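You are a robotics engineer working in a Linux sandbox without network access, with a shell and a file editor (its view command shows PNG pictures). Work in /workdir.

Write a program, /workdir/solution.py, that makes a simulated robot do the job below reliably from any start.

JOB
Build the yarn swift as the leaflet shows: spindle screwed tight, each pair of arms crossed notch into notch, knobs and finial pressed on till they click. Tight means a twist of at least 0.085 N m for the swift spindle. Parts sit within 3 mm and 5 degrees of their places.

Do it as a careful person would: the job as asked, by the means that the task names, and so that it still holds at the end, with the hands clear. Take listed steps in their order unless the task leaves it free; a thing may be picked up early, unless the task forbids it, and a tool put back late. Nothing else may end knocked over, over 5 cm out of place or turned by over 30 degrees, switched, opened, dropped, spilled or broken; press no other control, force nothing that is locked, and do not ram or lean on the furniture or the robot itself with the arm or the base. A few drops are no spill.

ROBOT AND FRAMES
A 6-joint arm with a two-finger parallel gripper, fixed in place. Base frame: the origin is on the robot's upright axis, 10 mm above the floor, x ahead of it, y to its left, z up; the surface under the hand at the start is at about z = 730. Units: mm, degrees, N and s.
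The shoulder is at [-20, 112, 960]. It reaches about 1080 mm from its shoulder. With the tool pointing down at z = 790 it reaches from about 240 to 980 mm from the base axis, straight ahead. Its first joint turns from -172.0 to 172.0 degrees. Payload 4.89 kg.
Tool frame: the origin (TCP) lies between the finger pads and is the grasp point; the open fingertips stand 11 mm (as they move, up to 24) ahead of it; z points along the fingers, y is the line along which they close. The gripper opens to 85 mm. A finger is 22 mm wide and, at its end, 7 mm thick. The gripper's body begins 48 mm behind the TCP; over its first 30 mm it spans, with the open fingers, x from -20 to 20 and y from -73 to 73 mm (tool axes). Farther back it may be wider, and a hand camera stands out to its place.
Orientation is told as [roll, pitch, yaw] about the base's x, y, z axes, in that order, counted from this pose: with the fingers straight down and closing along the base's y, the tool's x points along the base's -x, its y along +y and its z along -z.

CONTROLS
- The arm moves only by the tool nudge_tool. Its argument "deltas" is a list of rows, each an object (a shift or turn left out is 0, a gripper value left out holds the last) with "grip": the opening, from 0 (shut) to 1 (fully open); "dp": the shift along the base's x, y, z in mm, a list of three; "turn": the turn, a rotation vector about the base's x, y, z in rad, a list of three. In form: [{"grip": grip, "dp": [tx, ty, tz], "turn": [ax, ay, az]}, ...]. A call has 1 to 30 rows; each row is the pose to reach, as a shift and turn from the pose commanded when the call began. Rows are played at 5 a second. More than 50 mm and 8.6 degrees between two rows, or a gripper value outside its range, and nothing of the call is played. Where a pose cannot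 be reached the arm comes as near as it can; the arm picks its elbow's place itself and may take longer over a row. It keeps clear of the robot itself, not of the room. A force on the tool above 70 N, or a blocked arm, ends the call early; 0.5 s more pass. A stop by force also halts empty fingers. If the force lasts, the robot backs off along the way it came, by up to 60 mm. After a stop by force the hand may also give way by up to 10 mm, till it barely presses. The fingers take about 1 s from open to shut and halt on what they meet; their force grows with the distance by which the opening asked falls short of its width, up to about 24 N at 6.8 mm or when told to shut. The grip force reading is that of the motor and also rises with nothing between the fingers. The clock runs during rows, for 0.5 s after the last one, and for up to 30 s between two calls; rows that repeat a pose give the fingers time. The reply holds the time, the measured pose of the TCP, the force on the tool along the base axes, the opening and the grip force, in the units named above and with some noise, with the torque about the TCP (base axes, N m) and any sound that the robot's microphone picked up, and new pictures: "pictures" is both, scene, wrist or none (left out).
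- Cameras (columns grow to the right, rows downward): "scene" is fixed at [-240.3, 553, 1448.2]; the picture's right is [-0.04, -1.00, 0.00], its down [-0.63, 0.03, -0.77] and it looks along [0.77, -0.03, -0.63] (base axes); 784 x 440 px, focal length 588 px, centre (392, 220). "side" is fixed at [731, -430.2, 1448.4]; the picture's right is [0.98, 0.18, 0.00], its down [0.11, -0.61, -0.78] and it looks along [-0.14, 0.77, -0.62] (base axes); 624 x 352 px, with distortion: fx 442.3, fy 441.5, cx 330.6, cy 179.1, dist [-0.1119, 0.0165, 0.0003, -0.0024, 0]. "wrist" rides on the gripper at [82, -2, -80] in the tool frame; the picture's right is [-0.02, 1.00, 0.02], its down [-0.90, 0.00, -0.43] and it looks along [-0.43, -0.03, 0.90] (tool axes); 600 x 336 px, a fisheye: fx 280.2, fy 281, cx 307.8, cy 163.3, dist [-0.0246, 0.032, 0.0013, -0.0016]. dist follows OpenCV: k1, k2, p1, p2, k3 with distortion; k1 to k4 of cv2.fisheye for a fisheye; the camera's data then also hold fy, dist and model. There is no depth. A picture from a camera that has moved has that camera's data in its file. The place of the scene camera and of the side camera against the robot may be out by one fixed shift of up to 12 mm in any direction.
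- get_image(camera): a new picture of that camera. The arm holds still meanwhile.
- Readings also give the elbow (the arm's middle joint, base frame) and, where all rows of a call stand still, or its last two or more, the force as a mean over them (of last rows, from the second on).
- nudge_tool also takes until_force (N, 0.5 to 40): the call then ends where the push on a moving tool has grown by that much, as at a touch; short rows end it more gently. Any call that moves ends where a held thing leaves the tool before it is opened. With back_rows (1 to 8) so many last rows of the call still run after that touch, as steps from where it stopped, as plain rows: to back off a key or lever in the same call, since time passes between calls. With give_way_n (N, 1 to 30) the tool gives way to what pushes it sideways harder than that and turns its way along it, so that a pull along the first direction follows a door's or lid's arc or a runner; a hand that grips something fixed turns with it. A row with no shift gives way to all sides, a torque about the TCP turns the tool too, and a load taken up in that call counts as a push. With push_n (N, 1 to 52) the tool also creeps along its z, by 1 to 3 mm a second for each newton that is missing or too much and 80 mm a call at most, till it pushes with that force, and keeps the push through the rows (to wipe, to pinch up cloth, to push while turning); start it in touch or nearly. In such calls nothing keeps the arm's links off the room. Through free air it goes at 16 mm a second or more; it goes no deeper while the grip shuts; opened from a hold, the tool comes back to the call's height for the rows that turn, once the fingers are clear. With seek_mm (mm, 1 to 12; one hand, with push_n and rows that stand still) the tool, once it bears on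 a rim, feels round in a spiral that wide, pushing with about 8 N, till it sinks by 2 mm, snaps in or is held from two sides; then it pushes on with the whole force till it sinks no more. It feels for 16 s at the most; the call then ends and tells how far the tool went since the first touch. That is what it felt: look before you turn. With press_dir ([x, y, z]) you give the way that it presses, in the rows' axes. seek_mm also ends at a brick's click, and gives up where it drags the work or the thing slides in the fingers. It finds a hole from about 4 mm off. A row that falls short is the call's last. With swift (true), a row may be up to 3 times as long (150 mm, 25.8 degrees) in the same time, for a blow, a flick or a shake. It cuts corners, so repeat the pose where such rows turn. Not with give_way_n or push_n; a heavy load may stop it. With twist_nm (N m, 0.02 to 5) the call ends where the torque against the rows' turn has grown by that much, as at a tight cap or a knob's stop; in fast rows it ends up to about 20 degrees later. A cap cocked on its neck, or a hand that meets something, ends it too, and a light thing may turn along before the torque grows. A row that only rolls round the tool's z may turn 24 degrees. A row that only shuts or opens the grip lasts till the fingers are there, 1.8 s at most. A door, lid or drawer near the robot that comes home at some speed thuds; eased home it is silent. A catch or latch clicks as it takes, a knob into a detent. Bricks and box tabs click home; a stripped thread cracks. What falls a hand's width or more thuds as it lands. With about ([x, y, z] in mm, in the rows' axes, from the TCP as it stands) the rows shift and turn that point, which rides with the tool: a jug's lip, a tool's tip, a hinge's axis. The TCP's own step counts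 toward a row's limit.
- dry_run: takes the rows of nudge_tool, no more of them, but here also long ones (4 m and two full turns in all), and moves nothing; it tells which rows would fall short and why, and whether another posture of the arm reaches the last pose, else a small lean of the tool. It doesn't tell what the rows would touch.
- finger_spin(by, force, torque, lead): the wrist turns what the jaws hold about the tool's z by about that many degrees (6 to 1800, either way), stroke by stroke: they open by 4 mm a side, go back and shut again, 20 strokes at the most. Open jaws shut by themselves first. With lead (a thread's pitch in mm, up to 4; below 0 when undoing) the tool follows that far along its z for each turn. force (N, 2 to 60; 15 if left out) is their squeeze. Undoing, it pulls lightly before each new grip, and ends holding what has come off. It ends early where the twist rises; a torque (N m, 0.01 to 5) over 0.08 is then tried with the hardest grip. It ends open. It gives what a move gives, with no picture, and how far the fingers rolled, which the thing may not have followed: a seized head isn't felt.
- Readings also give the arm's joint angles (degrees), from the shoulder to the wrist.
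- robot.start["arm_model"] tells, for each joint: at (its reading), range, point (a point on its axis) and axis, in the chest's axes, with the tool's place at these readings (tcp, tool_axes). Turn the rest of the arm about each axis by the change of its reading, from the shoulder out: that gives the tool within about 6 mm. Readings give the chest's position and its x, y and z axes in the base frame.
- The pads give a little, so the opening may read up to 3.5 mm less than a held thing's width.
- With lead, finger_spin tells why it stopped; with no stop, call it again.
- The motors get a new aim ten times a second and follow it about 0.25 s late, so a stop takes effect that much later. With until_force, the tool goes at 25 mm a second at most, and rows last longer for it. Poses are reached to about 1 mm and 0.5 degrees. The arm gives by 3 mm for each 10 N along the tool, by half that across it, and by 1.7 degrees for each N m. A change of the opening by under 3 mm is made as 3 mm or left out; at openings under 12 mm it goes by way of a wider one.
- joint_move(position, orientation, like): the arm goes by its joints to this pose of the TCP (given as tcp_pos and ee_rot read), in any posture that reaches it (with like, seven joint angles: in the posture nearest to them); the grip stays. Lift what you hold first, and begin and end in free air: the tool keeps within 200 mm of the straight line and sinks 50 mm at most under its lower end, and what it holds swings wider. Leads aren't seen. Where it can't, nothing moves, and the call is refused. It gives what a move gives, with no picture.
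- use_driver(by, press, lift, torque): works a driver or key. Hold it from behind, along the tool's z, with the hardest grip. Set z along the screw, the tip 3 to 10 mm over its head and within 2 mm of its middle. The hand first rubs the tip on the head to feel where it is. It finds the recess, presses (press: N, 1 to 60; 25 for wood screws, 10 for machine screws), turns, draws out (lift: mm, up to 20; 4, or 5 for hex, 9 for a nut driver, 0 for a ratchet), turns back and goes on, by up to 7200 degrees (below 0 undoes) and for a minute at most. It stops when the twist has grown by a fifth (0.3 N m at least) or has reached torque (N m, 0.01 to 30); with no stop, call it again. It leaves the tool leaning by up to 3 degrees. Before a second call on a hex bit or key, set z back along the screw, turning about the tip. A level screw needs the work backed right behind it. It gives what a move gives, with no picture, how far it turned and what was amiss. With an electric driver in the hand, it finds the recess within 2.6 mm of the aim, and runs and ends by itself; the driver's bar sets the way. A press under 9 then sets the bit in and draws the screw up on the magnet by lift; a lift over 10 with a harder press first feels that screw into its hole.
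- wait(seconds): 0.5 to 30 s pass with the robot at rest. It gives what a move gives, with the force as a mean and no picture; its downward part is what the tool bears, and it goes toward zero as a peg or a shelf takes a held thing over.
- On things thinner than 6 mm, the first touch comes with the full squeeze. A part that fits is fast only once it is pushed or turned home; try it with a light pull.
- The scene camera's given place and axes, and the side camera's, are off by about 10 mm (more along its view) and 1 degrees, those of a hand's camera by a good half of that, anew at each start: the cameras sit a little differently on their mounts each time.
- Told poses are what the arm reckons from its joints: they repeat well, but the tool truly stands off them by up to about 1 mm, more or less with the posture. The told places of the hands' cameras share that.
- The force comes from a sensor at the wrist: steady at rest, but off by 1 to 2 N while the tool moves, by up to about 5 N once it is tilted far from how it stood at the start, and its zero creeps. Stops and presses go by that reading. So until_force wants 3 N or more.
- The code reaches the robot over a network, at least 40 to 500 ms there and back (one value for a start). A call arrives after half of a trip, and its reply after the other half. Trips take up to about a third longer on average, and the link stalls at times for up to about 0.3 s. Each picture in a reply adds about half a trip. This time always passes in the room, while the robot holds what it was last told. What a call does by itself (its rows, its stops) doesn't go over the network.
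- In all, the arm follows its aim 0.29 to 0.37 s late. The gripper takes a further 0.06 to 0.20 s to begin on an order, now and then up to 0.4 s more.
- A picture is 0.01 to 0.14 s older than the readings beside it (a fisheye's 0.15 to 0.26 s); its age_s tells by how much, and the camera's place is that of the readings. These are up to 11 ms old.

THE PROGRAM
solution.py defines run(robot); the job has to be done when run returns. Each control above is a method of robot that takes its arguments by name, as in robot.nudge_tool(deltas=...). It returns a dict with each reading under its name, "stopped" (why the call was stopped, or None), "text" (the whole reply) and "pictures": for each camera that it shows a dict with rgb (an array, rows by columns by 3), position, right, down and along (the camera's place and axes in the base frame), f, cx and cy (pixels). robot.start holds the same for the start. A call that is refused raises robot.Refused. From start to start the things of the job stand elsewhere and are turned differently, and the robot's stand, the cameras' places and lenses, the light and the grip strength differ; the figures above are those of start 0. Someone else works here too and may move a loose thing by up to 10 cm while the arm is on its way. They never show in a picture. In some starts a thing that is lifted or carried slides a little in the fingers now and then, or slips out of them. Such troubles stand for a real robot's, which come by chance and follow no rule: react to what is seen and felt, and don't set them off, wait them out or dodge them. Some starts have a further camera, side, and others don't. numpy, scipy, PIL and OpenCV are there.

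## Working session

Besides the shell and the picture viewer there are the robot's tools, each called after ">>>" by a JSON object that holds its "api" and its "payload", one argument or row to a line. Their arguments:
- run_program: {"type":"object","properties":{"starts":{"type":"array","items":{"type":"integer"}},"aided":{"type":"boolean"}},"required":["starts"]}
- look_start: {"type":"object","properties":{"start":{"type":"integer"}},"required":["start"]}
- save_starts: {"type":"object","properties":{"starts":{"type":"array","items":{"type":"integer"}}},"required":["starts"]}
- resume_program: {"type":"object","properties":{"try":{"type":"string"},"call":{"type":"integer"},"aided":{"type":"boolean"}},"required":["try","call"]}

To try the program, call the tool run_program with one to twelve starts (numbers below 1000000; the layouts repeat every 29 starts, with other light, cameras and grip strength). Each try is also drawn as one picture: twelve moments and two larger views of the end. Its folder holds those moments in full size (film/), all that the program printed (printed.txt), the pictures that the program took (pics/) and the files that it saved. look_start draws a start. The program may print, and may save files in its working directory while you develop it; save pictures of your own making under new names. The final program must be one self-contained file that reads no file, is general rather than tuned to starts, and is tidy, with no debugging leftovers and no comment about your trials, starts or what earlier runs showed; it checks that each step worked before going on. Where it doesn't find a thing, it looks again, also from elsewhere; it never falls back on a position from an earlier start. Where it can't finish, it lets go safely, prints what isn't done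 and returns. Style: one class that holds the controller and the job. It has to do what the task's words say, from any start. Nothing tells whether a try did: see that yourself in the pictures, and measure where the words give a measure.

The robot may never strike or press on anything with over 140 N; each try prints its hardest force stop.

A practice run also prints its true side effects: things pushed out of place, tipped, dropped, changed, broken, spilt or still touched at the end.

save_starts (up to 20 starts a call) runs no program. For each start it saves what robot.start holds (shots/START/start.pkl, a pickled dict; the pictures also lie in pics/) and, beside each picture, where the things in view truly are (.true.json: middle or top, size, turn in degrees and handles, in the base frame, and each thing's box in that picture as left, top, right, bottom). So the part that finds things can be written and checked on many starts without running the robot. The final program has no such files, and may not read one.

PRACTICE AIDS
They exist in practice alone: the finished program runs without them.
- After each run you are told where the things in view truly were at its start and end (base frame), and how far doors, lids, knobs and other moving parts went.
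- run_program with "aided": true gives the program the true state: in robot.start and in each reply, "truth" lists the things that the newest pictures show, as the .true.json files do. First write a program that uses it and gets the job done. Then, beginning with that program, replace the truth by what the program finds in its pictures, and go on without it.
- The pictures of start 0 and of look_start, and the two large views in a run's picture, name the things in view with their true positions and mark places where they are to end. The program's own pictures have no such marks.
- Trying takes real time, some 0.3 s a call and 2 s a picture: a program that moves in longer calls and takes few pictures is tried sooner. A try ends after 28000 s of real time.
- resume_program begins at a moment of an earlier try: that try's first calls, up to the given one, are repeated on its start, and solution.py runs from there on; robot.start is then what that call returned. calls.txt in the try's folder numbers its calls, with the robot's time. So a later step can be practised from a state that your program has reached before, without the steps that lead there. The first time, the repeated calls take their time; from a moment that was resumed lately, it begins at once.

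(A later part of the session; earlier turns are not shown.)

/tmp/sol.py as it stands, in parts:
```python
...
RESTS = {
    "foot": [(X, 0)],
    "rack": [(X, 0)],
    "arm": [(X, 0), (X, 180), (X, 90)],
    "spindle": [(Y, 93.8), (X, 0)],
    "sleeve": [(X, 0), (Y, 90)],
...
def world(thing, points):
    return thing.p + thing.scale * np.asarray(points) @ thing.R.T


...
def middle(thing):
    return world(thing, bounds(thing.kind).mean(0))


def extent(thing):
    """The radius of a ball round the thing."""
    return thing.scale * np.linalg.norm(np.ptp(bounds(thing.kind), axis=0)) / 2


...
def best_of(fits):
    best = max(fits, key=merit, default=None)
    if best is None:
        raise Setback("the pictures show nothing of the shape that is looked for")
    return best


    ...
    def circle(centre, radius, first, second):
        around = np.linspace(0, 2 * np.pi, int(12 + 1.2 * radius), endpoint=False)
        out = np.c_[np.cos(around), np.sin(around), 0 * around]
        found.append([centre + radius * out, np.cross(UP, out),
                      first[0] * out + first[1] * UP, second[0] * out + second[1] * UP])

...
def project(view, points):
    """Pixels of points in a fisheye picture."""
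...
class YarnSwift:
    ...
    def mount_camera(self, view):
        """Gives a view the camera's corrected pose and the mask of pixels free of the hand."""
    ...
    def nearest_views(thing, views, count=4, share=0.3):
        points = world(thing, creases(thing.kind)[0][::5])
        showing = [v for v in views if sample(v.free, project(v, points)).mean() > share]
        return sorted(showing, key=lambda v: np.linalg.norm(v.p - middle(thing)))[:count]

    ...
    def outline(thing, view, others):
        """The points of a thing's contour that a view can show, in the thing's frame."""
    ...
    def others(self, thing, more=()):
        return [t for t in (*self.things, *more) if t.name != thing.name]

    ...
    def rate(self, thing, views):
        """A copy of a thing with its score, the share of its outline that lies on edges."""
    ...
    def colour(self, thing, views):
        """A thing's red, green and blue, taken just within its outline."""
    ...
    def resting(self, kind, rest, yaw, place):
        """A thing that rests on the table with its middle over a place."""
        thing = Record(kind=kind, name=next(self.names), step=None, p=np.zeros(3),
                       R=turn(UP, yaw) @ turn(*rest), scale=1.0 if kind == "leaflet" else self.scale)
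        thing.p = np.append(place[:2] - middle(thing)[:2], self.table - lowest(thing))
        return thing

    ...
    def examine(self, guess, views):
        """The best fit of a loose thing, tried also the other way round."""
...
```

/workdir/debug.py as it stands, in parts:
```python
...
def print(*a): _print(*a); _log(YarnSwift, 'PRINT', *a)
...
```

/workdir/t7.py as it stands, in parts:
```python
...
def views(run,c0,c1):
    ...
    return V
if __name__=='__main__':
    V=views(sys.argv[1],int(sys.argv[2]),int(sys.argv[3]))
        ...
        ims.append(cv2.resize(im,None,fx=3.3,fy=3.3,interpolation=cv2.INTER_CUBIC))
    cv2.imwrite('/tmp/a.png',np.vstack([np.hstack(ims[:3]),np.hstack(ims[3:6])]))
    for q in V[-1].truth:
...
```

```bash
cd /workdir; grep -v -E "axis err|TRUE False|as was|!! nudge_tool None stopped" runs/024_start17/log.txt | sed 's/PRINT //; s/  */ /g' | awk '!/inhand/ || ($6-$4>0.15)' | cut -c1-150
```

```text
[50] close foot 0.67
[50] scale 1.0337 736.8 [-2.93 4.95 -0.51] [-0.01 0.01 0.05] missing [] foot [746.28 378.7 736.81] 784
[50] === STEP 0 spindle screwed tight cpu 63
[59] pick spi(516,628,750.4)0.61 lean 41 grasp [-16.96 0. 74.75] gap 9.0
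[69] descend [ 0.3 0.42 -0.75] [-2.9 -0.6 -0.4]
[75] pick spi(236,553,840.9)0.64 lean 0 grasp [ 0. 0. 189.49] gap 9.0
[83] Setback: PRACTICE DROP of the spindle at [ 273.3 502. 1021.6].
[92] === STEP 0 spindle screwed tight cpu 68
[107] UPDATE gone ['fin(857,322,751.2)0.46'] new ['fin(698,545,789.3)0.50']
[107] sighting 0.04 371
[112] pick spi(272,501,841.3)0.56 lean 0 grasp [ 0. 0. 189.49] gap 9.0
[121] descend [ 0.19 -0.38 1.1 ] [ 2. -1.1 1. ]
[122] spin 4.77 None
[123] spin 2.37 None
[124] !! finger_spin None the twist at the wrist rose to the torque asked for
[124] spin 0.77 the twist at the wrist rose to the torque asked for
[137] closer ['finial'] ['fin(539,430,789.3)0.31', 'fin(758,553,756.4)0.31', 'fin(420,577,751.3)0.27', 'fin(885,724,751.3)0.24']
[146] UPDATE gone ['fin(698,545,789.3)0.50'] new ['fin(721,728,751.3)0.71']
[146] confirm 0.71 348 [0.24 0.03 1.09] 0.24
[146] === STEP 1 bearing ring cpu 73
[150] pick rin(610,251,741.1)0.79 lean 34 grasp [-6.04 0. 25.11] gap 9.0
[161] descend [ 0.43 -0.02 -0.46] [-1.6 0. 2.4]
[174] closer ['finial'] ['fin(496,606,751.3)0.41', 'fin(503,604,756.4)0.35', 'fin(509,605,751.3)0.33', 'fin(507,529,751.3)0.29']
[182] UPDATE gone ['fin(721,728,751.3)0.71'] new []
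[182] confirm 0.72 137 [ 0.91 0.25 -0.34] 0.26
[182] === STEP 2 lower arm cpu 77
[187] pick arm(788,194,746.2)0.73 lean 0 grasp [-68. 0. 25.4] gap 9.0
[199] descend [-0.28 -0.3 0.04] [-0.3 0.3 0.3]
[205] confirm 0.69 436 [ 0.04 0.36 -0.47] 0.9
[205] === STEP 3 lower arm cpu 80
[209] pick arm(752,107,746.2)0.77 lean 0 grasp [-68. -0. -6.79] gap 9.0
[217] Setback: PRACTICE DROP of the arm at [700.5 110.2 909.4].
[226] closer ['finial'] ['fin(862,312,751.3)0.36', 'fin(857,322,751.2)0.29', 'fin(581,208,751.3)0.24', 'fin(865,126,751.2)0.23']
[231] === STEP 3 lower arm cpu 84
[236] sighting 0.07 401
[240] pick arm(759,129,746.2)0.77 lean 0 grasp [-68. -0. -6.79] gap 9.0
[251] descend [ 0.31 0.26 -0.55] [-0.3 -0.1 1.4]
[257] confirm 0.72 384 [-0.1 0.5 -0.69] 0.1
[257] === STEP 4 sleeve cpu 86
[261] pick sle(362,351,789.2)0.83 lean 0 grasp [ 0. 0. 107.25] gap 9.0
[268] !! nudge_tool thud 
[269] Setback: PRACTICE DROP of the sleeve at [ 506.8 389.5 1021.4].
[278] === STEP 4 sleeve cpu 87
[282] sighting 0.11 171
[295] UPDATE gone ['foo(746,378,761.1)0.75'] new ['foo(746,378,760.9)0.70']
[295] pick sle(466,437,762.1)0.82 lean 34 grasp [12.41 0. 34.56] gap 9.0
[306] descend [-0.1 -0.04 -0.59] [-1.3 0.5 3.2]
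[312] confirm 0.77 171 [ 0.46 0.28 -0.31] 0.25
[312] === STEP 5 stave cpu 91
[317] sighting 0.21 265
[321] pick sta(688,544,817.0)0.74 lean 12 grasp [ -3.27 0. 118.89] gap 9.0
[328] inhand stave 0.62 84 0.83 84 [0.08 0.29 0.12] 0.9
[328] TRUE True [-0.03 0.06 -0.44] 0 1
[332] descend [ 0.13 -0.38 -0.62] [-0.6 -0.1 1.4]
[338] confirm 0.77 241 [ 0.04 1.35 -1.41] 0.43
[338] === STEP 6 stave cpu 93
[342] sighting 0.1 239
[346] pick sta(535,437,817.3)0.71 lean 0 grasp [ 0. 0. 117.13] gap 9.0
[353] !! nudge_tool thud 
[354] Setback: PRACTICE DROP of the stave at [628.1 342.4 974.3].
[363] === STEP 6 stave cpu 95
[367] sighting 0.09 250
[371] pick sta(584,264,744.6)0.61 lean 44 grasp [18.98 0. 88.74] gap 9.0
[381] descend [ 0.15 -0.26 -0.68] [-0.2 -0.6 -2.1]
[387] confirm 0.74 239 [-0.7 -0.49 -0.2 ] 0.05
[387] === STEP 7 stave cpu 97
[391] sighting 0.12 246
[395] pick sta(637,508,817.1)0.74 lean 0 grasp [ 0. 0. 117.13] gap 9.0
[403] Setback: PRACTICE DROP of the stave at [642.2 450.5 969.7].
[404] === STEP 7 stave cpu 98
[408] sighting 0.19 224
[416] inhand stave 0.11 45 0.3 47 [ 5.46 -0.01 -2.33] -12.03
[418] descend [-1.09 1.92 25.96] [0.3 0.7 6.2]
[419] rubbed [-1.16 0.93 0.96] [-1.1 1.8 5.1]
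[420] descend [-1.71 2.96 25.97] [0.4 0.9 3.8]
[422] descend [-2.61 0.41 26.88] [0.7 0.9 2. ]
[423] rubbed [-0.92 0.43 0.5 ] [-0.6 1.6 2.1]
[424] descend [-2.07 0.71 26.77] [0.5 1.2 2.4]
[426] descend [-2.22 0.16 28.17] [0.6 1.1 2.3]
[427] rubbed [-1.06 0.16 0.39] [-0.2 1.4 1.1]
[428] descend [-1.15 1.2 27.26] [0.6 1. 2.5]
[430] descend [-1.49 -0.07 28.96] [0.6 0.3 1.4]
[431] rubbed [-0.56 -0.07 0.22] [0.1 1.4 0.7]
[432] descend [-2.39 -0.15 28.17] [0.4 0.9 1.7]
[434] descend [-2.36 -0. 28.37] [0.6 1. 1.5]
[435] rubbed [-0.31 -0.21 -0.35] [ 0.5 1.1 -0.3]
[436] descend [-1.84 0.21 -0.33] [ 1. 0.9 -0.2]
[442] UPDATE gone ['kno(546,348,747.6)0.70', 'kno(624,413,747.6)0.61'] new ['kno(575,298,747.6)0.78', 'kno(643,397,747.6)0.58']
[442] confirm 0.16 241 [ 1. 0.53 -0.35] 1.72
[442] Setback: the stave is not at its place.
[444] === STEP 7 stave cpu 100
[448] UPDATE gone [] new ['sta(594,362,744.5)0.58']
[448] sighting 0.06 244
[452] pick sta(586,473,817.4)0.74 lean 0 grasp [ 0. 0. 117.13] gap 9.0
[459] inhand stave 0.54 77 0.77 75 [-0.07 0.27 -0.12] 0.59
[459] TRUE True [ 0.31 -0.3 -1.28] 0 1
[463] descend [ 0.08 0.71 -0.52] [0. 1. 0.]
[469] confirm 0.75 237 [ 0.16 0.71 -0.83] 0.21
[469] === STEP 8 stave cpu 103
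[473] sighting 0.11 254
[478] pick sta(594,362,744.6)0.65 lean 36 grasp [ 19.96 0. 116.1 ] gap 9.0
[489] descend [ 0.79 -0.33 -1.17] [-1.4 -0.2 -0.1]
[495] confirm 0.76 234 [-0.04 -0.04 -0.41] 0.05
[495] === STEP 9 upper arm cpu 106
[500] pick arm(969,143,745.8)0.67 lean 0 grasp [-34. 0. 25.4] gap 4.5
[509] descend [-0.21 -0.13 -0.52] [ 0.9 1.3 -0.2]
[515] confirm 0.68 427 [-0.37 0.28 -0.52] 0.4
[515] === STEP 10 upper arm cpu 108
[520] pick arm(1035,109,745.6)0.75 lean 12 grasp [-37.12 -0. -8.57] gap 9.0
[530] descend [ 0.41 0.01 17.63] [0.2 1.9 0. ]
[531] rubbed [-0.55 -0.29 0.1 ] [ 0.4 1.7 -1.5]
[532] descend [ 0.38 0.11 -0.83] [ 0.6 1.6 -0.8]
[538] UPDATE gone ['fin(857,322,751.1)0.47'] new ['fin(581,296,756.4)0.49']
[538] confirm 0.68 319 [ 0.47 0.18 -0.67] 0.53
[538] === STEP 11 knob cpu 109
[543] sighting 0.13 95
[554] closer ['finial'] ['fin(753,543,751.2)0.38', 'fin(635,402,756.4)0.26', 'fin(642,408,751.3)0.23']
[563] UPDATE gone ['fin(581,296,756.4)0.49'] new []
[563] pick kno(644,396,747.6)0.69 lean 12 grasp [-3.27 0. 28.13] gap 9.0
[570] !! nudge_tool thud 
[571] Setback: PRACTICE DROP of the knob at [641.1 397.8 909.7].
[581] === STEP 11 knob cpu 116
[585] sighting 0.18 95
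[598] closer ['finial'] ['fin(696,467,751.3)0.45', 'fin(695,472,756.4)0.44', 'fin(873,134,751.3)0.36', 'fin(819,484,751.3)0.26']
[607] UPDATE gone ['fin(868,313,751.3)0.45'] new []
[607] pick kno(575,298,747.6)0.77 lean 12 grasp [-3.27 0. 28.13] gap 9.0
[616] descend [ 0.15 -0.43 -0.12] [0. 1. 0.8]
[622] confirm 0.84 96 [-0.34 -0.01 -0.16] 0.11
[622] === STEP 12 knob cpu 122
[626] sighting 0.08 86
[630] pick kno(576,206,747.6)0.77 lean 0 grasp [ 0. 0. 26.37] gap 9.0
[639] descend [-0.11 -0.03 -0.83] [0.4 1. 0.4]
[645] confirm 0.82 86 [-0.24 0.18 0.74] 0.09
[645] === STEP 13 knob cpu 125
[649] sighting 0.13 86
[662] Setback: the hand can't get at the knob.
[664] === STEP 13 knob cpu 129
[668] sighting 0.08 86
[680] Setback: the hand can't get at the knob.
[682] === STEP 13 knob cpu 133
[686] UPDATE gone [] new ['fin(637,296,756.4)0.47']
[686] sighting 0.09 86
[696] UPDATE gone ['fin(637,296,756.4)0.47'] new ['fin(857,322,751.3)0.49']
[704] pick kno(684,475,746.1)0.71 lean 44 grasp [18.98 0. 26.93] gap 9.0
[712] !! nudge_tool thud 
[713] Setback: PRACTICE DROP of the knob at [600.7 428.6 873.8].
[722] === STEP 13 knob cpu 140
[726] sighting 0.09 86
[731] pick kno(624,284,746.2)0.64 lean 36 grasp [-19.96 0. 25.34] gap 9.0
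[741] descend [ 0.16 -0.33 -0.54] [-1.2 0.5 3.6]
[747] confirm 0.82 86 [0.8 1.05 0.76] 0.25
[747] === STEP 14 knob cpu 143
[757] UPDATE gone ['fin(857,322,751.3)0.49'] new ['fin(717,115,756.4)0.77']
[757] sighting 0.08 90
[761] pick kno(754,549,747.4)0.63 lean 44 grasp [-9.9 0. 27.25] gap 2.0
[769] inhand knob 0.63 22 0.79 23 [ 0.06 0.01 -0.27] 4.08
[769] TRUE True [ 1.43 -0.03 -0.12] 0 4
[773] descend [-0.05 -0.04 -0.32] [-1.2 -0.3 3.9]
[779] confirm 0.82 91 [0.08 0.59 0.22] 0.11
[779] === STEP press_knobs cpu 148
[788] pick col(458,457,743.0)0.82 lean 12 grasp [ 3.02 0. 26.33] gap 9.0
[795] !! nudge_tool thud 
[796] Setback: PRACTICE DROP of the collar at [496.2 506.5 883. ].
[805] === STEP press_knobs cpu 149
[819] pick col(501,530,743.0)0.76 lean 12 grasp [ 3.02 0. 26.33] gap 9.0
[827] descend [-0.07 0.07 -0.29] [ 1. 1.3 -1.3]
[845] closer ['finial'] ['fin(862,313,751.2)0.35']
[849] UPDATE gone ['fin(717,115,756.4)0.77'] new ['fin(857,322,751.3)0.64']
[859] closer ['finial'] ['fin(857,322,751.2)0.43', 'fin(557,215,756.5)0.31']
[867] UPDATE gone ['fin(857,322,751.3)0.64'] new []
[867] HUNT finial
[905] closer ['finial'] []
[941] closer ['finial'] ['fin(855,320,751.3)0.25', 'fin(870,312,751.2)0.22']
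[953] pick fin(857,322,751.2)0.46 lean 31 grasp [21.74 0. 4.41] gap 2.0
[955] Setback: the finial is no longer where it was seen.
[957] === STEP press_knobs cpu 167
[982] UPDATE gone ['fin(857,322,751.2)0.46'] new ['fin(684,43,751.3)0.59']
[993] closer ['finial'] ['fin(688,540,789.3)0.34', 'fin(864,319,756.5)0.24']
[1003] UPDATE gone ['fin(684,43,751.3)0.59'] new []
[1003] HUNT finial
[1041] closer ['finial'] []
[1077] closer ['finial'] []
[1115] closer ['finial'] ['fin(861,315,756.5)0.24']
[1126] pick fin(858,322,751.2)0.45 lean 31 grasp [21.74 0. 4.41] gap 2.0
[1128] Setback: the finial is no longer where it was seen.
[1130] === STEP press_knobs cpu 186
[1150] UPDATE gone ['fin(858,322,751.2)0.45'] new ['fin(716,113,756.4)0.76']
[1161] UPDATE gone ['fin(716,113,756.4)0.76'] new ['fin(858,323,751.3)0.55']
[1165] pick fin(858,322,751.2)0.47 lean 31 grasp [21.74 0. 4.41] gap 2.0
[1167] Setback: the finial is no longer where it was seen.
[1169] === STEP press_knobs cpu 193
[1189] closer ['finial'] ['fin(647,444,756.5)0.39', 'fin(868,130,751.3)0.27', 'fin(867,137,756.4)0.25', 'fin(582,217,756.4)0.22']
[1197] UPDATE gone ['fin(858,322,751.2)0.47'] new []
[1197] HUNT finial
[1237] closer ['finial'] []
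[1273] closer ['finial'] ['fin(855,320,751.4)0.24']
[1315] closer ['finial'] ['fin(871,311,751.3)0.23']
[1324] pick fin(857,322,751.1)0.61 lean 31 grasp [21.74 0. 4.41] gap 2.0
[1327] Setback: the finial is no longer where it was seen.
[1329] === STEP press_knobs cpu 210
[1349] UPDATE gone ['fin(857,322,751.1)0.61'] new ['fin(716,113,756.4)0.75']
[1360] closer ['finial'] ['fin(863,314,751.3)0.34', 'fin(643,460,751.3)0.23']
[1364] UPDATE gone ['fin(716,113,756.4)0.75'] new ['fin(857,322,751.4)0.61']
[1368] pick fin(857,322,751.2)0.59 lean 31 grasp [21.74 0. 4.41] gap 2.0
[1371] Setback: the finial is no longer where it was seen.
[1373] === STEP press_knobs cpu 217
[1391] pick fin(857,322,751.2)0.60 lean 31 grasp [21.74 0. 4.41] gap 2.0
[1394] Setback: the finial is no longer where it was seen.
[1396] === STEP press_knobs cpu 221
[1421] UPDATE gone ['fin(857,322,751.2)0.60'] new ['fin(678,53,751.3)0.58']
[1432] UPDATE gone ['fin(678,53,751.3)0.58'] new ['fin(861,308,751.3)0.47']
[1444] closer ['finial'] ['fin(735,494,751.3)0.41', 'fin(868,448,751.3)0.29']
[1453] UPDATE gone ['fin(861,308,751.3)0.47'] new ['fin(678,282,751.3)0.60']
[1464] closer ['finial'] ['fin(859,137,751.3)0.23', 'fin(438,389,751.3)0.23']
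[1473] UPDATE gone ['fin(678,282,751.3)0.60'] new []
[1473] Setback: the finial is not where it was seen.
[1473] === STEP clear_prop cpu 230
[1475] Not done: knobs pressed on, prop cleared away, collar, finial pressed on
```

View /workdir/runs/024_start17/film.png

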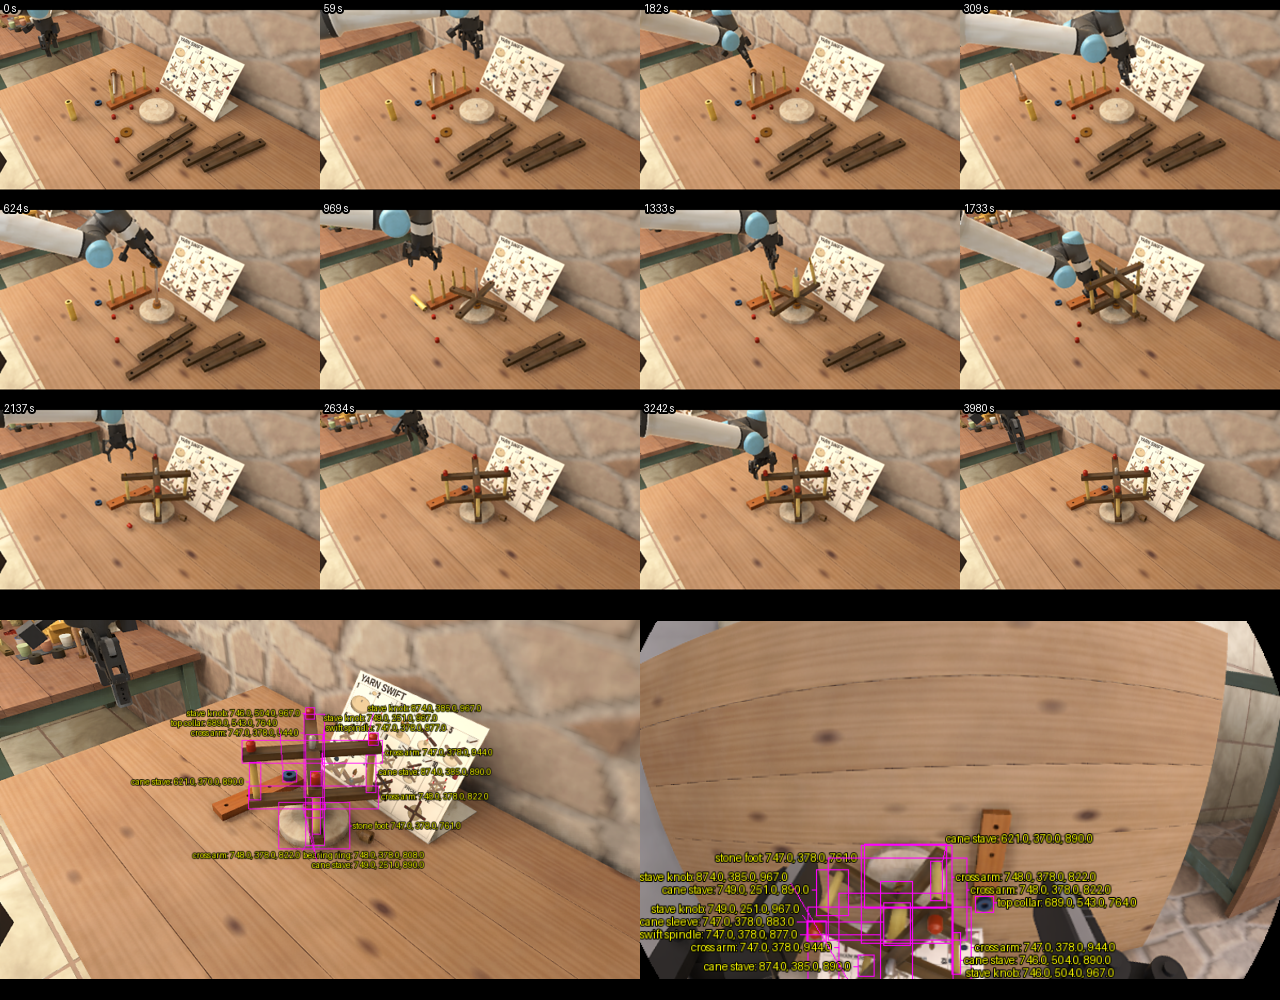

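```bash
cd /workdir; grep -E "Setback|UPDATE|HUNT|closer|rubbed|prop |pick (fin|rac)|snap'|pop|scale" runs/024_start21/log.txt | sed 's/PRINT //; s/  */ /g' | cut -c1-130
```

```text
[51] scale 1.0307 729.91 [ 0.91 -0.51 -1.14] [-0.27 -0.26 0.8 ] missing [] foot [577.28 463.76 729.94] 695
[83] Setback: PRACTICE DROP of the spindle at [ 287.9 584.3 1096.2].
[105] UPDATE gone ['kno(233,599,740.7)0.69', 'fin(305,559,744.4)0.65'] new ['kno(222,595,740.7)0.63', 'fin(301,517,744.4)0.71']
[189] Setback: stopped in row 6: the held thing left the tool; the commanded pose is now the measured one.
[237] Setback: PRACTICE DROP of the arm at [597.6 308.3 930.9].
[266] rubbed [ 0.08 -0.12 0.04] [-0.1 0. -1.5]
[286] Setback: PRACTICE DROP of the sleeve at [ 300.6 500.6 1009.4].
[299] UPDATE gone ['fin(301,517,744.4)0.71'] new ['fin(295,558,744.3)0.62']
[311] UPDATE gone ['fin(295,558,744.3)0.62'] new ['fin(274,561,744.4)0.68']
[374] Setback: PRACTICE DROP of the stave at [367.7 415.4 956.6].
[383] closer ['stave'] []
[424] Setback: PRACTICE DROP of the stave at [469.1 526.7 966.2].
[434] rubbed [-0.14 -0.28 0.3 ] [-0.6 -0.4 2.1]
[443] Setback: the stave is not at its place.
[449] UPDATE gone [] new ['sta(447,445,737.5)0.62']
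[453] UPDATE gone [] new ['sta(444,448,746.2)0.70']
[460] Setback: stopped in row 5: the held thing left the tool; the commanded pose is now the measured one.
[469] closer ['stave'] ['sta(464,500,737.5)0.35', 'sta(434,443,737.6)0.28']
[482] HUNT stave
[521] closer ['stave'] ['sta(409,425,737.6)0.24']
[608] rubbed [-0.13 -0.24 -0.14] [ 0.5 -0.5 -1.1]
[632] Setback: PRACTICE DROP of the knob at [447. 438.8 957.1].
[707] Setback: PRACTICE DROP of the knob at [293.4 596. 911.4].
[781] Setback: PRACTICE DROP of the collar at [392.7 700. 876.5].
[822] pick fin(274,561,744.4)0.65 lean 44 grasp [12.47 0. 26.22] gap 9.0
[837] prop 208.39 32.05
[837] pick rac(393,561,740.9)0.69 lean 0 grasp [-34. 0. 22.78] gap 9.0
[848] prop 130.49 32.03
[858] press 4.59 15.2 ['snap']
[875] press 4.63 10.5 ['snap']
[896] press 4.52 18.0 ['snap']
[918] press 5.22 20.7 ['snap']
[927] === STEP clear_prop cpu 133
[931] pick rac(401,524,740.7)0.84 lean 0 grasp [-34. 0. 22.78] gap 9.0
[948] pick fin(450,638,782.8)0.71 lean 12 grasp [ 3.12 0. 27.23] gap 9.0
[984] pick fin(164,606,749.6)0.65 lean 0 grasp [ 0. 0. 25.45] gap 9.0
[992] Setback: PRACTICE DROP of the finial at [260.6 526.5 889.6].
[1001] closer ['finial'] ['fin(203,522,744.4)0.35', 'fin(208,522,749.6)0.26', 'fin(214,527,744.4)0.25']
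[1014] HUNT finial
[1053] closer ['finial'] ['fin(203,522,744.4)0.44', 'fin(208,523,749.5)0.33', 'fin(796,549,744.3)0.32', 'fin(700,621,749.6)0.30']
[1101] closer ['finial'] ['fin(203,522,744.4)0.45', 'fin(208,524,749.5)0.28', 'fin(699,623,749.5)0.27', 'fin(796,546,749.5)0.26']
[1148] closer ['finial'] ['fin(203,522,744.4)0.39', 'fin(208,524,749.5)0.36', 'fin(215,523,744.4)0.31', 'fin(801,544,744.3)0.31']
[1157] Setback: no finial is to be seen.
[1163] HUNT finial
[1201] closer ['finial'] ['fin(203,522,744.4)0.44', 'fin(207,523,749.5)0.30', 'fin(700,621,749.6)0.30', 'fin(83,964,744.3)0.28']
[1261] closer ['finial'] ['fin(202,522,744.4)0.34', 'fin(120,174,744.3)0.28', 'fin(215,526,744.4)0.24']
[1269] Setback: the arm fell short of its aim.
[1274] Setback: the arm fell short of its aim.
[1280] HUNT finial
[1330] closer ['finial'] ['fin(202,522,744.3)0.33', 'fin(119,174,744.3)0.27']
[1338] Setback: the arm fell short of its aim.
[1343] Setback: the arm fell short of its aim.
[1349] HUNT finial
[1399] closer ['finial'] ['fin(202,523,744.3)0.32']
[1403] UPDATE gone ['fin(203,522,744.4)0.46'] new []
[1403] HUNT finial
[1441] closer ['finial'] ['fin(203,522,744.4)0.44', 'fin(126,1013,744.3)0.33', 'fin(796,548,744.4)0.33', 'fin(209,523,749.5)0.31']
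[1488] closer ['finial'] ['fin(202,522,744.4)0.43', 'fin(796,549,744.3)0.30', 'fin(216,524,744.4)0.28', 'fin(700,623,749.5)0.26']
 self.look_closer(self.search(self.table_plan(self.survey(aside, slant))))
```

```bash
cd /workdir && cat > t10.py <<'EOF'
from t7 import *
def crop(y,v,t,n=160,mark=True):
    c=project(v,middle(t)); r=np.linalg.norm(project(v,middle(t)+1.6*extent(t)*v.R[:,0])-c); k=n/2/r
    M=np.array([[k,0,n/2-k*c[0]],[0,k,n/2-k*c[1]]])
    im=cv2.warpAffine(v.lens['rgb'][:,:,::-1].copy(),M,(n,n),flags=cv2.INTER_CUBIC)
    if mark:
        o=y.outline(t,v,y.others(t,v.held))
        for u in (project(v,world(t,o.points))-c)*k+n/2: cv2.circle(im,(int(round(u[0])),int(round(u[1]))),1,(0,255,0),-1)
        q=y.rate(t,[v]); cv2.putText(im,'%d %.2f/%d d%d'%(v.call,q.score,q.shown,np.linalg.norm(v.p-t.p)),(2,12),0,.4,(255,255,255))
    return im
def at(y,V,kind,p):
    y.things=[t for t in y.things if t.kind!=kind]
    G=[y.resting(kind,r,yaw,np.array(p,float)) for r in RESTS[kind] for yaw in (range(0,180,30) if r[0] is Y else [0])]
    W=y.nearest_views(G[0],V,4)
    return best_of(y.examine(g,W) for g in G),W
if __name__=='__main__':
    rows=[]
    for run,c0,c1,p in (('024_start17',0,60,(857,322)),('024_start17',940,956,(857,322)),('024_start21',993,1014,(203,522)),('024_start17',745,758,(717,115)),('024_start17',130,146,(721,728)),('024_start21',815,826,(274,561))):
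        V=views(run,c0,c1); y=V[-1].y
        for v in V: y.mount_camera(v)
        t,W=at(y,V,'finial',p); print(t.score,t.shown,y.colour(t,W),middle(t)); W=(W*4)[:4]
        rows.append(np.hstack([crop(y,v,t,mark=m) for v in W for m in (True,False)]))
    cv2.imwrite('/tmp/a.png',np.vstack(rows))
EOF
python3 t10.py
```

```text
0.42271633350533006 270 [111.  84.  56.] [857.8  322.4  751.18]
0.09255104240096262 251 [126.  95.  69.] [856.58 317.46 756.46]
0.11009193145947492 337 [78.5 58.  45. ] [202.3  519.9  744.36]
0.17101936911102217 99 [171.  133.5 102. ] [706.78 120.97 751.28]
0.15062067585573433 191 [130.   98.5  75. ] [724.78 730.25 751.27]
0.05431675144300276 252 [185. 145. 106.] [274.53 556.47 744.35]
```

View /tmp/a.png

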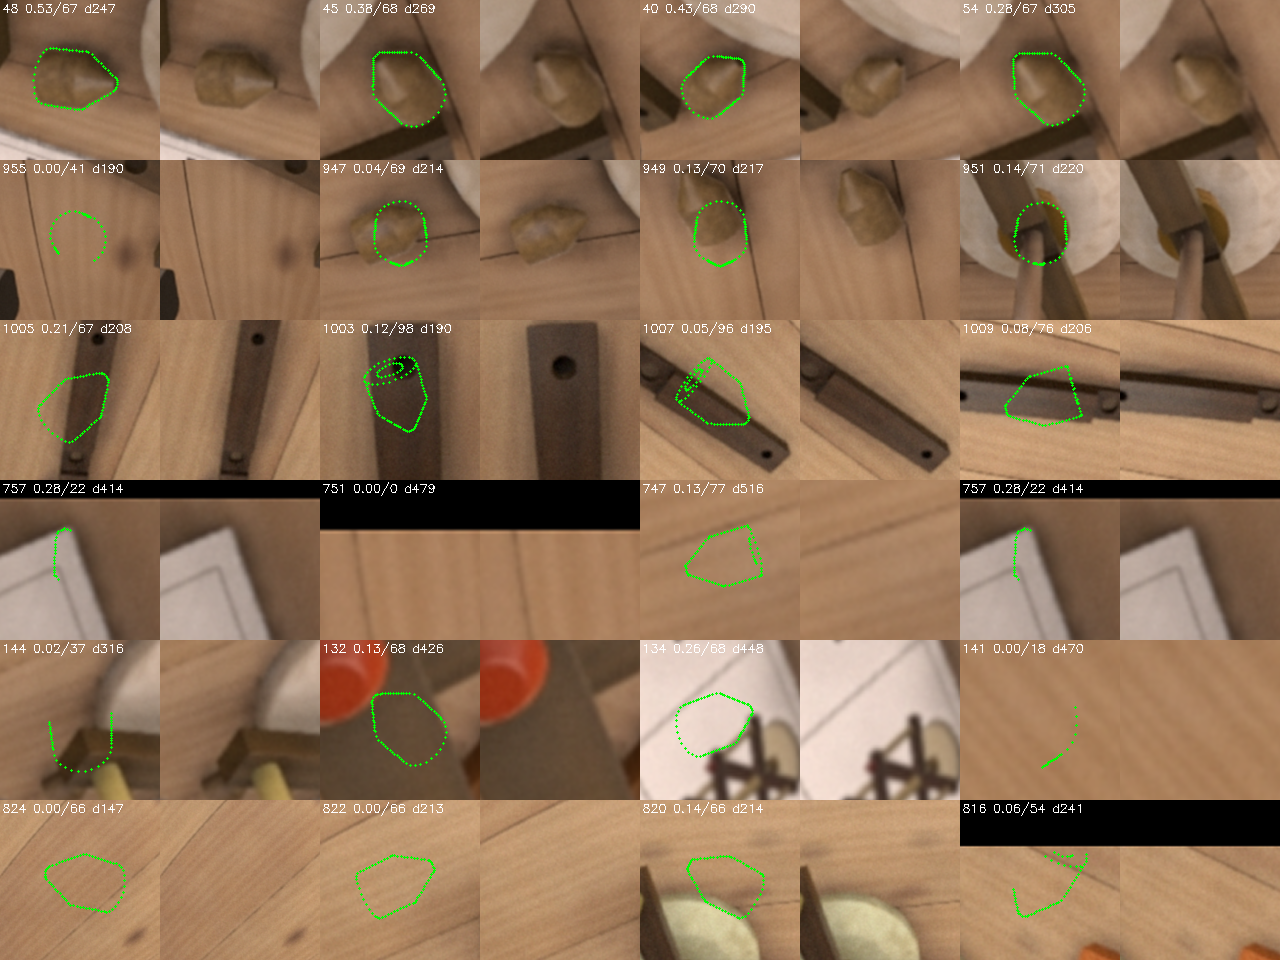

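```bash
cd /workdir && ls && wc -l src/*.py && cat t7.py && cat t10.py
```

```text
base.py
debug.py
dev.py
ed.py
exp.py
fitdev.py
geo.py
mk.py
mont.py
pics
runs
shots
solution.py
src
start0
t1.py
t10.py
t2.py
t3.py
t4.py
t5.py
t6.py
t7.py
t8.py
t9.py
v
   97 src/a_head.py
  281 src/b_shapes.py
  207 src/c_kin.py
  101 src/d_motion.py
  258 src/e_vision.py
  104 src/f_find.py
  214 src/g_plan.py
  144 src/h_track.py
  375 src/i_job.py
  159 src/j_prop.py
   47 src/k_run.py
 1987 total
from t6 import *
import os
def views(run,c0,c1):
    L,S=pickle.load(open(f'/workdir/runs/{run}/log.pkl','rb'))
    files=sorted(glob.glob(f'/workdir/runs/{run}/pics/*_wrist.png'))
    files=files[-len(L):]
    V=[]
    for l,f in zip(L,files):
        if c0<=l['call']<=c1:
            y=blank(); vars(y).update(pickle.loads(l['state'])); y.names=itertools.count(10**6); y.log=print
            for t in y.things: t.step = t.step and next((s for s in STEPS if (s.kind,s.seat,s.quarter)==(t.step.kind,t.step.seat,t.step.quarter)),t.step)
            c=dict(l['c']); c['rgb']=cv2.imread(f)[:,:,::-1].copy()
            v=y.view_of(c); v.truth=l['truth']; v.call=l['call']; v.y=y; v.file=f; y.view=v; V.append(v)
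    return V
if __name__=='__main__':
    V=views(sys.argv[1],int(sys.argv[2]),int(sys.argv[3]))
    print([(v.call,v.file[-13:]) for v in V])
    ims=[]
    for v in V[:6]:
        y=v.y; c=project(v,y.axis()+205*y.scale*UP).round().astype(int)
        im=cv2.copyMakeBorder(v.lens['rgb'][:,:,::-1],60,60,60,60,0)[c[1]:c[1]+120,c[0]:c[0]+120]
        ims.append(cv2.resize(im,None,fx=3.3,fy=3.3,interpolation=cv2.INTER_CUBIC))
    cv2.imwrite('/tmp/a.png',np.vstack([np.hstack(ims[:3]),np.hstack(ims[3:6])]))
    for q in V[-1].truth:
        if 'arm' in q['name'] or 'stave' in q['name'] or 'sleeve' in q['name'] or 'spindle' in q['name']: print({k:q[k] for k in q if k not in ('box','size')})
from t7 import *
def crop(y,v,t,n=160,mark=True):
    c=project(v,middle(t)); r=np.linalg.norm(project(v,middle(t)+1.6*extent(t)*v.R[:,0])-c); k=n/2/r
    M=np.array([[k,0,n/2-k*c[0]],[0,k,n/2-k*c[1]]])
    im=cv2.warpAffine(v.lens['rgb'][:,:,::-1].copy(),M,(n,n),flags=cv2.INTER_CUBIC)
    if mark:
        o=y.outline(t,v,y.others(t,v.held))
        for u in (project(v,world(t,o.points))-c)*k+n/2: cv2.circle(im,(int(round(u[0])),int(round(u[1]))),1,(0,255,0),-1)
        q=y.rate(t,[v]); cv2.putText(im,'%d %.2f/%d d%d'%(v.call,q.score,q.shown,np.linalg.norm(v.p-t.p)),(2,12),0,.4,(255,255,255))
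    return im
def at(y,V,kind,p):
    y.things=[t for t in y.things if t.kind!=kind]
    G=[y.resting(kind,r,yaw,np.array(p,float)) for r in RESTS[kind] for yaw in (range(0,180,30) if r[0] is Y else [0])]
    W=y.nearest_views(G[0],V,4)
    return best_of(y.examine(g,W) for g in G),W
if __name__=='__main__':
    rows=[]
    for run,c0,c1,p in (('024_start17',0,60,(857,322)),('024_start17',940,956,(857,322)),('024_start21',993,1014,(203,522)),('024_start17',745,758,(717,115)),('024_start17',130,146,(721,728)),('024_start21',815,826,(274,561))):
        V=views(run,c0,c1); y=V[-1].y
        for v in V: y.mount_camera(v)
        t,W=at(y,V,'finial',p); print(t.score,t.shown,y.colour(t,W),middle(t)); W=(W*4)[:4]
        rows.append(np.hstack([crop(y,v,t,mark=m) for v in W for m in (True,False)]))
    cv2.imwrite('/tmp/a.png',np.vstack(rows))
```

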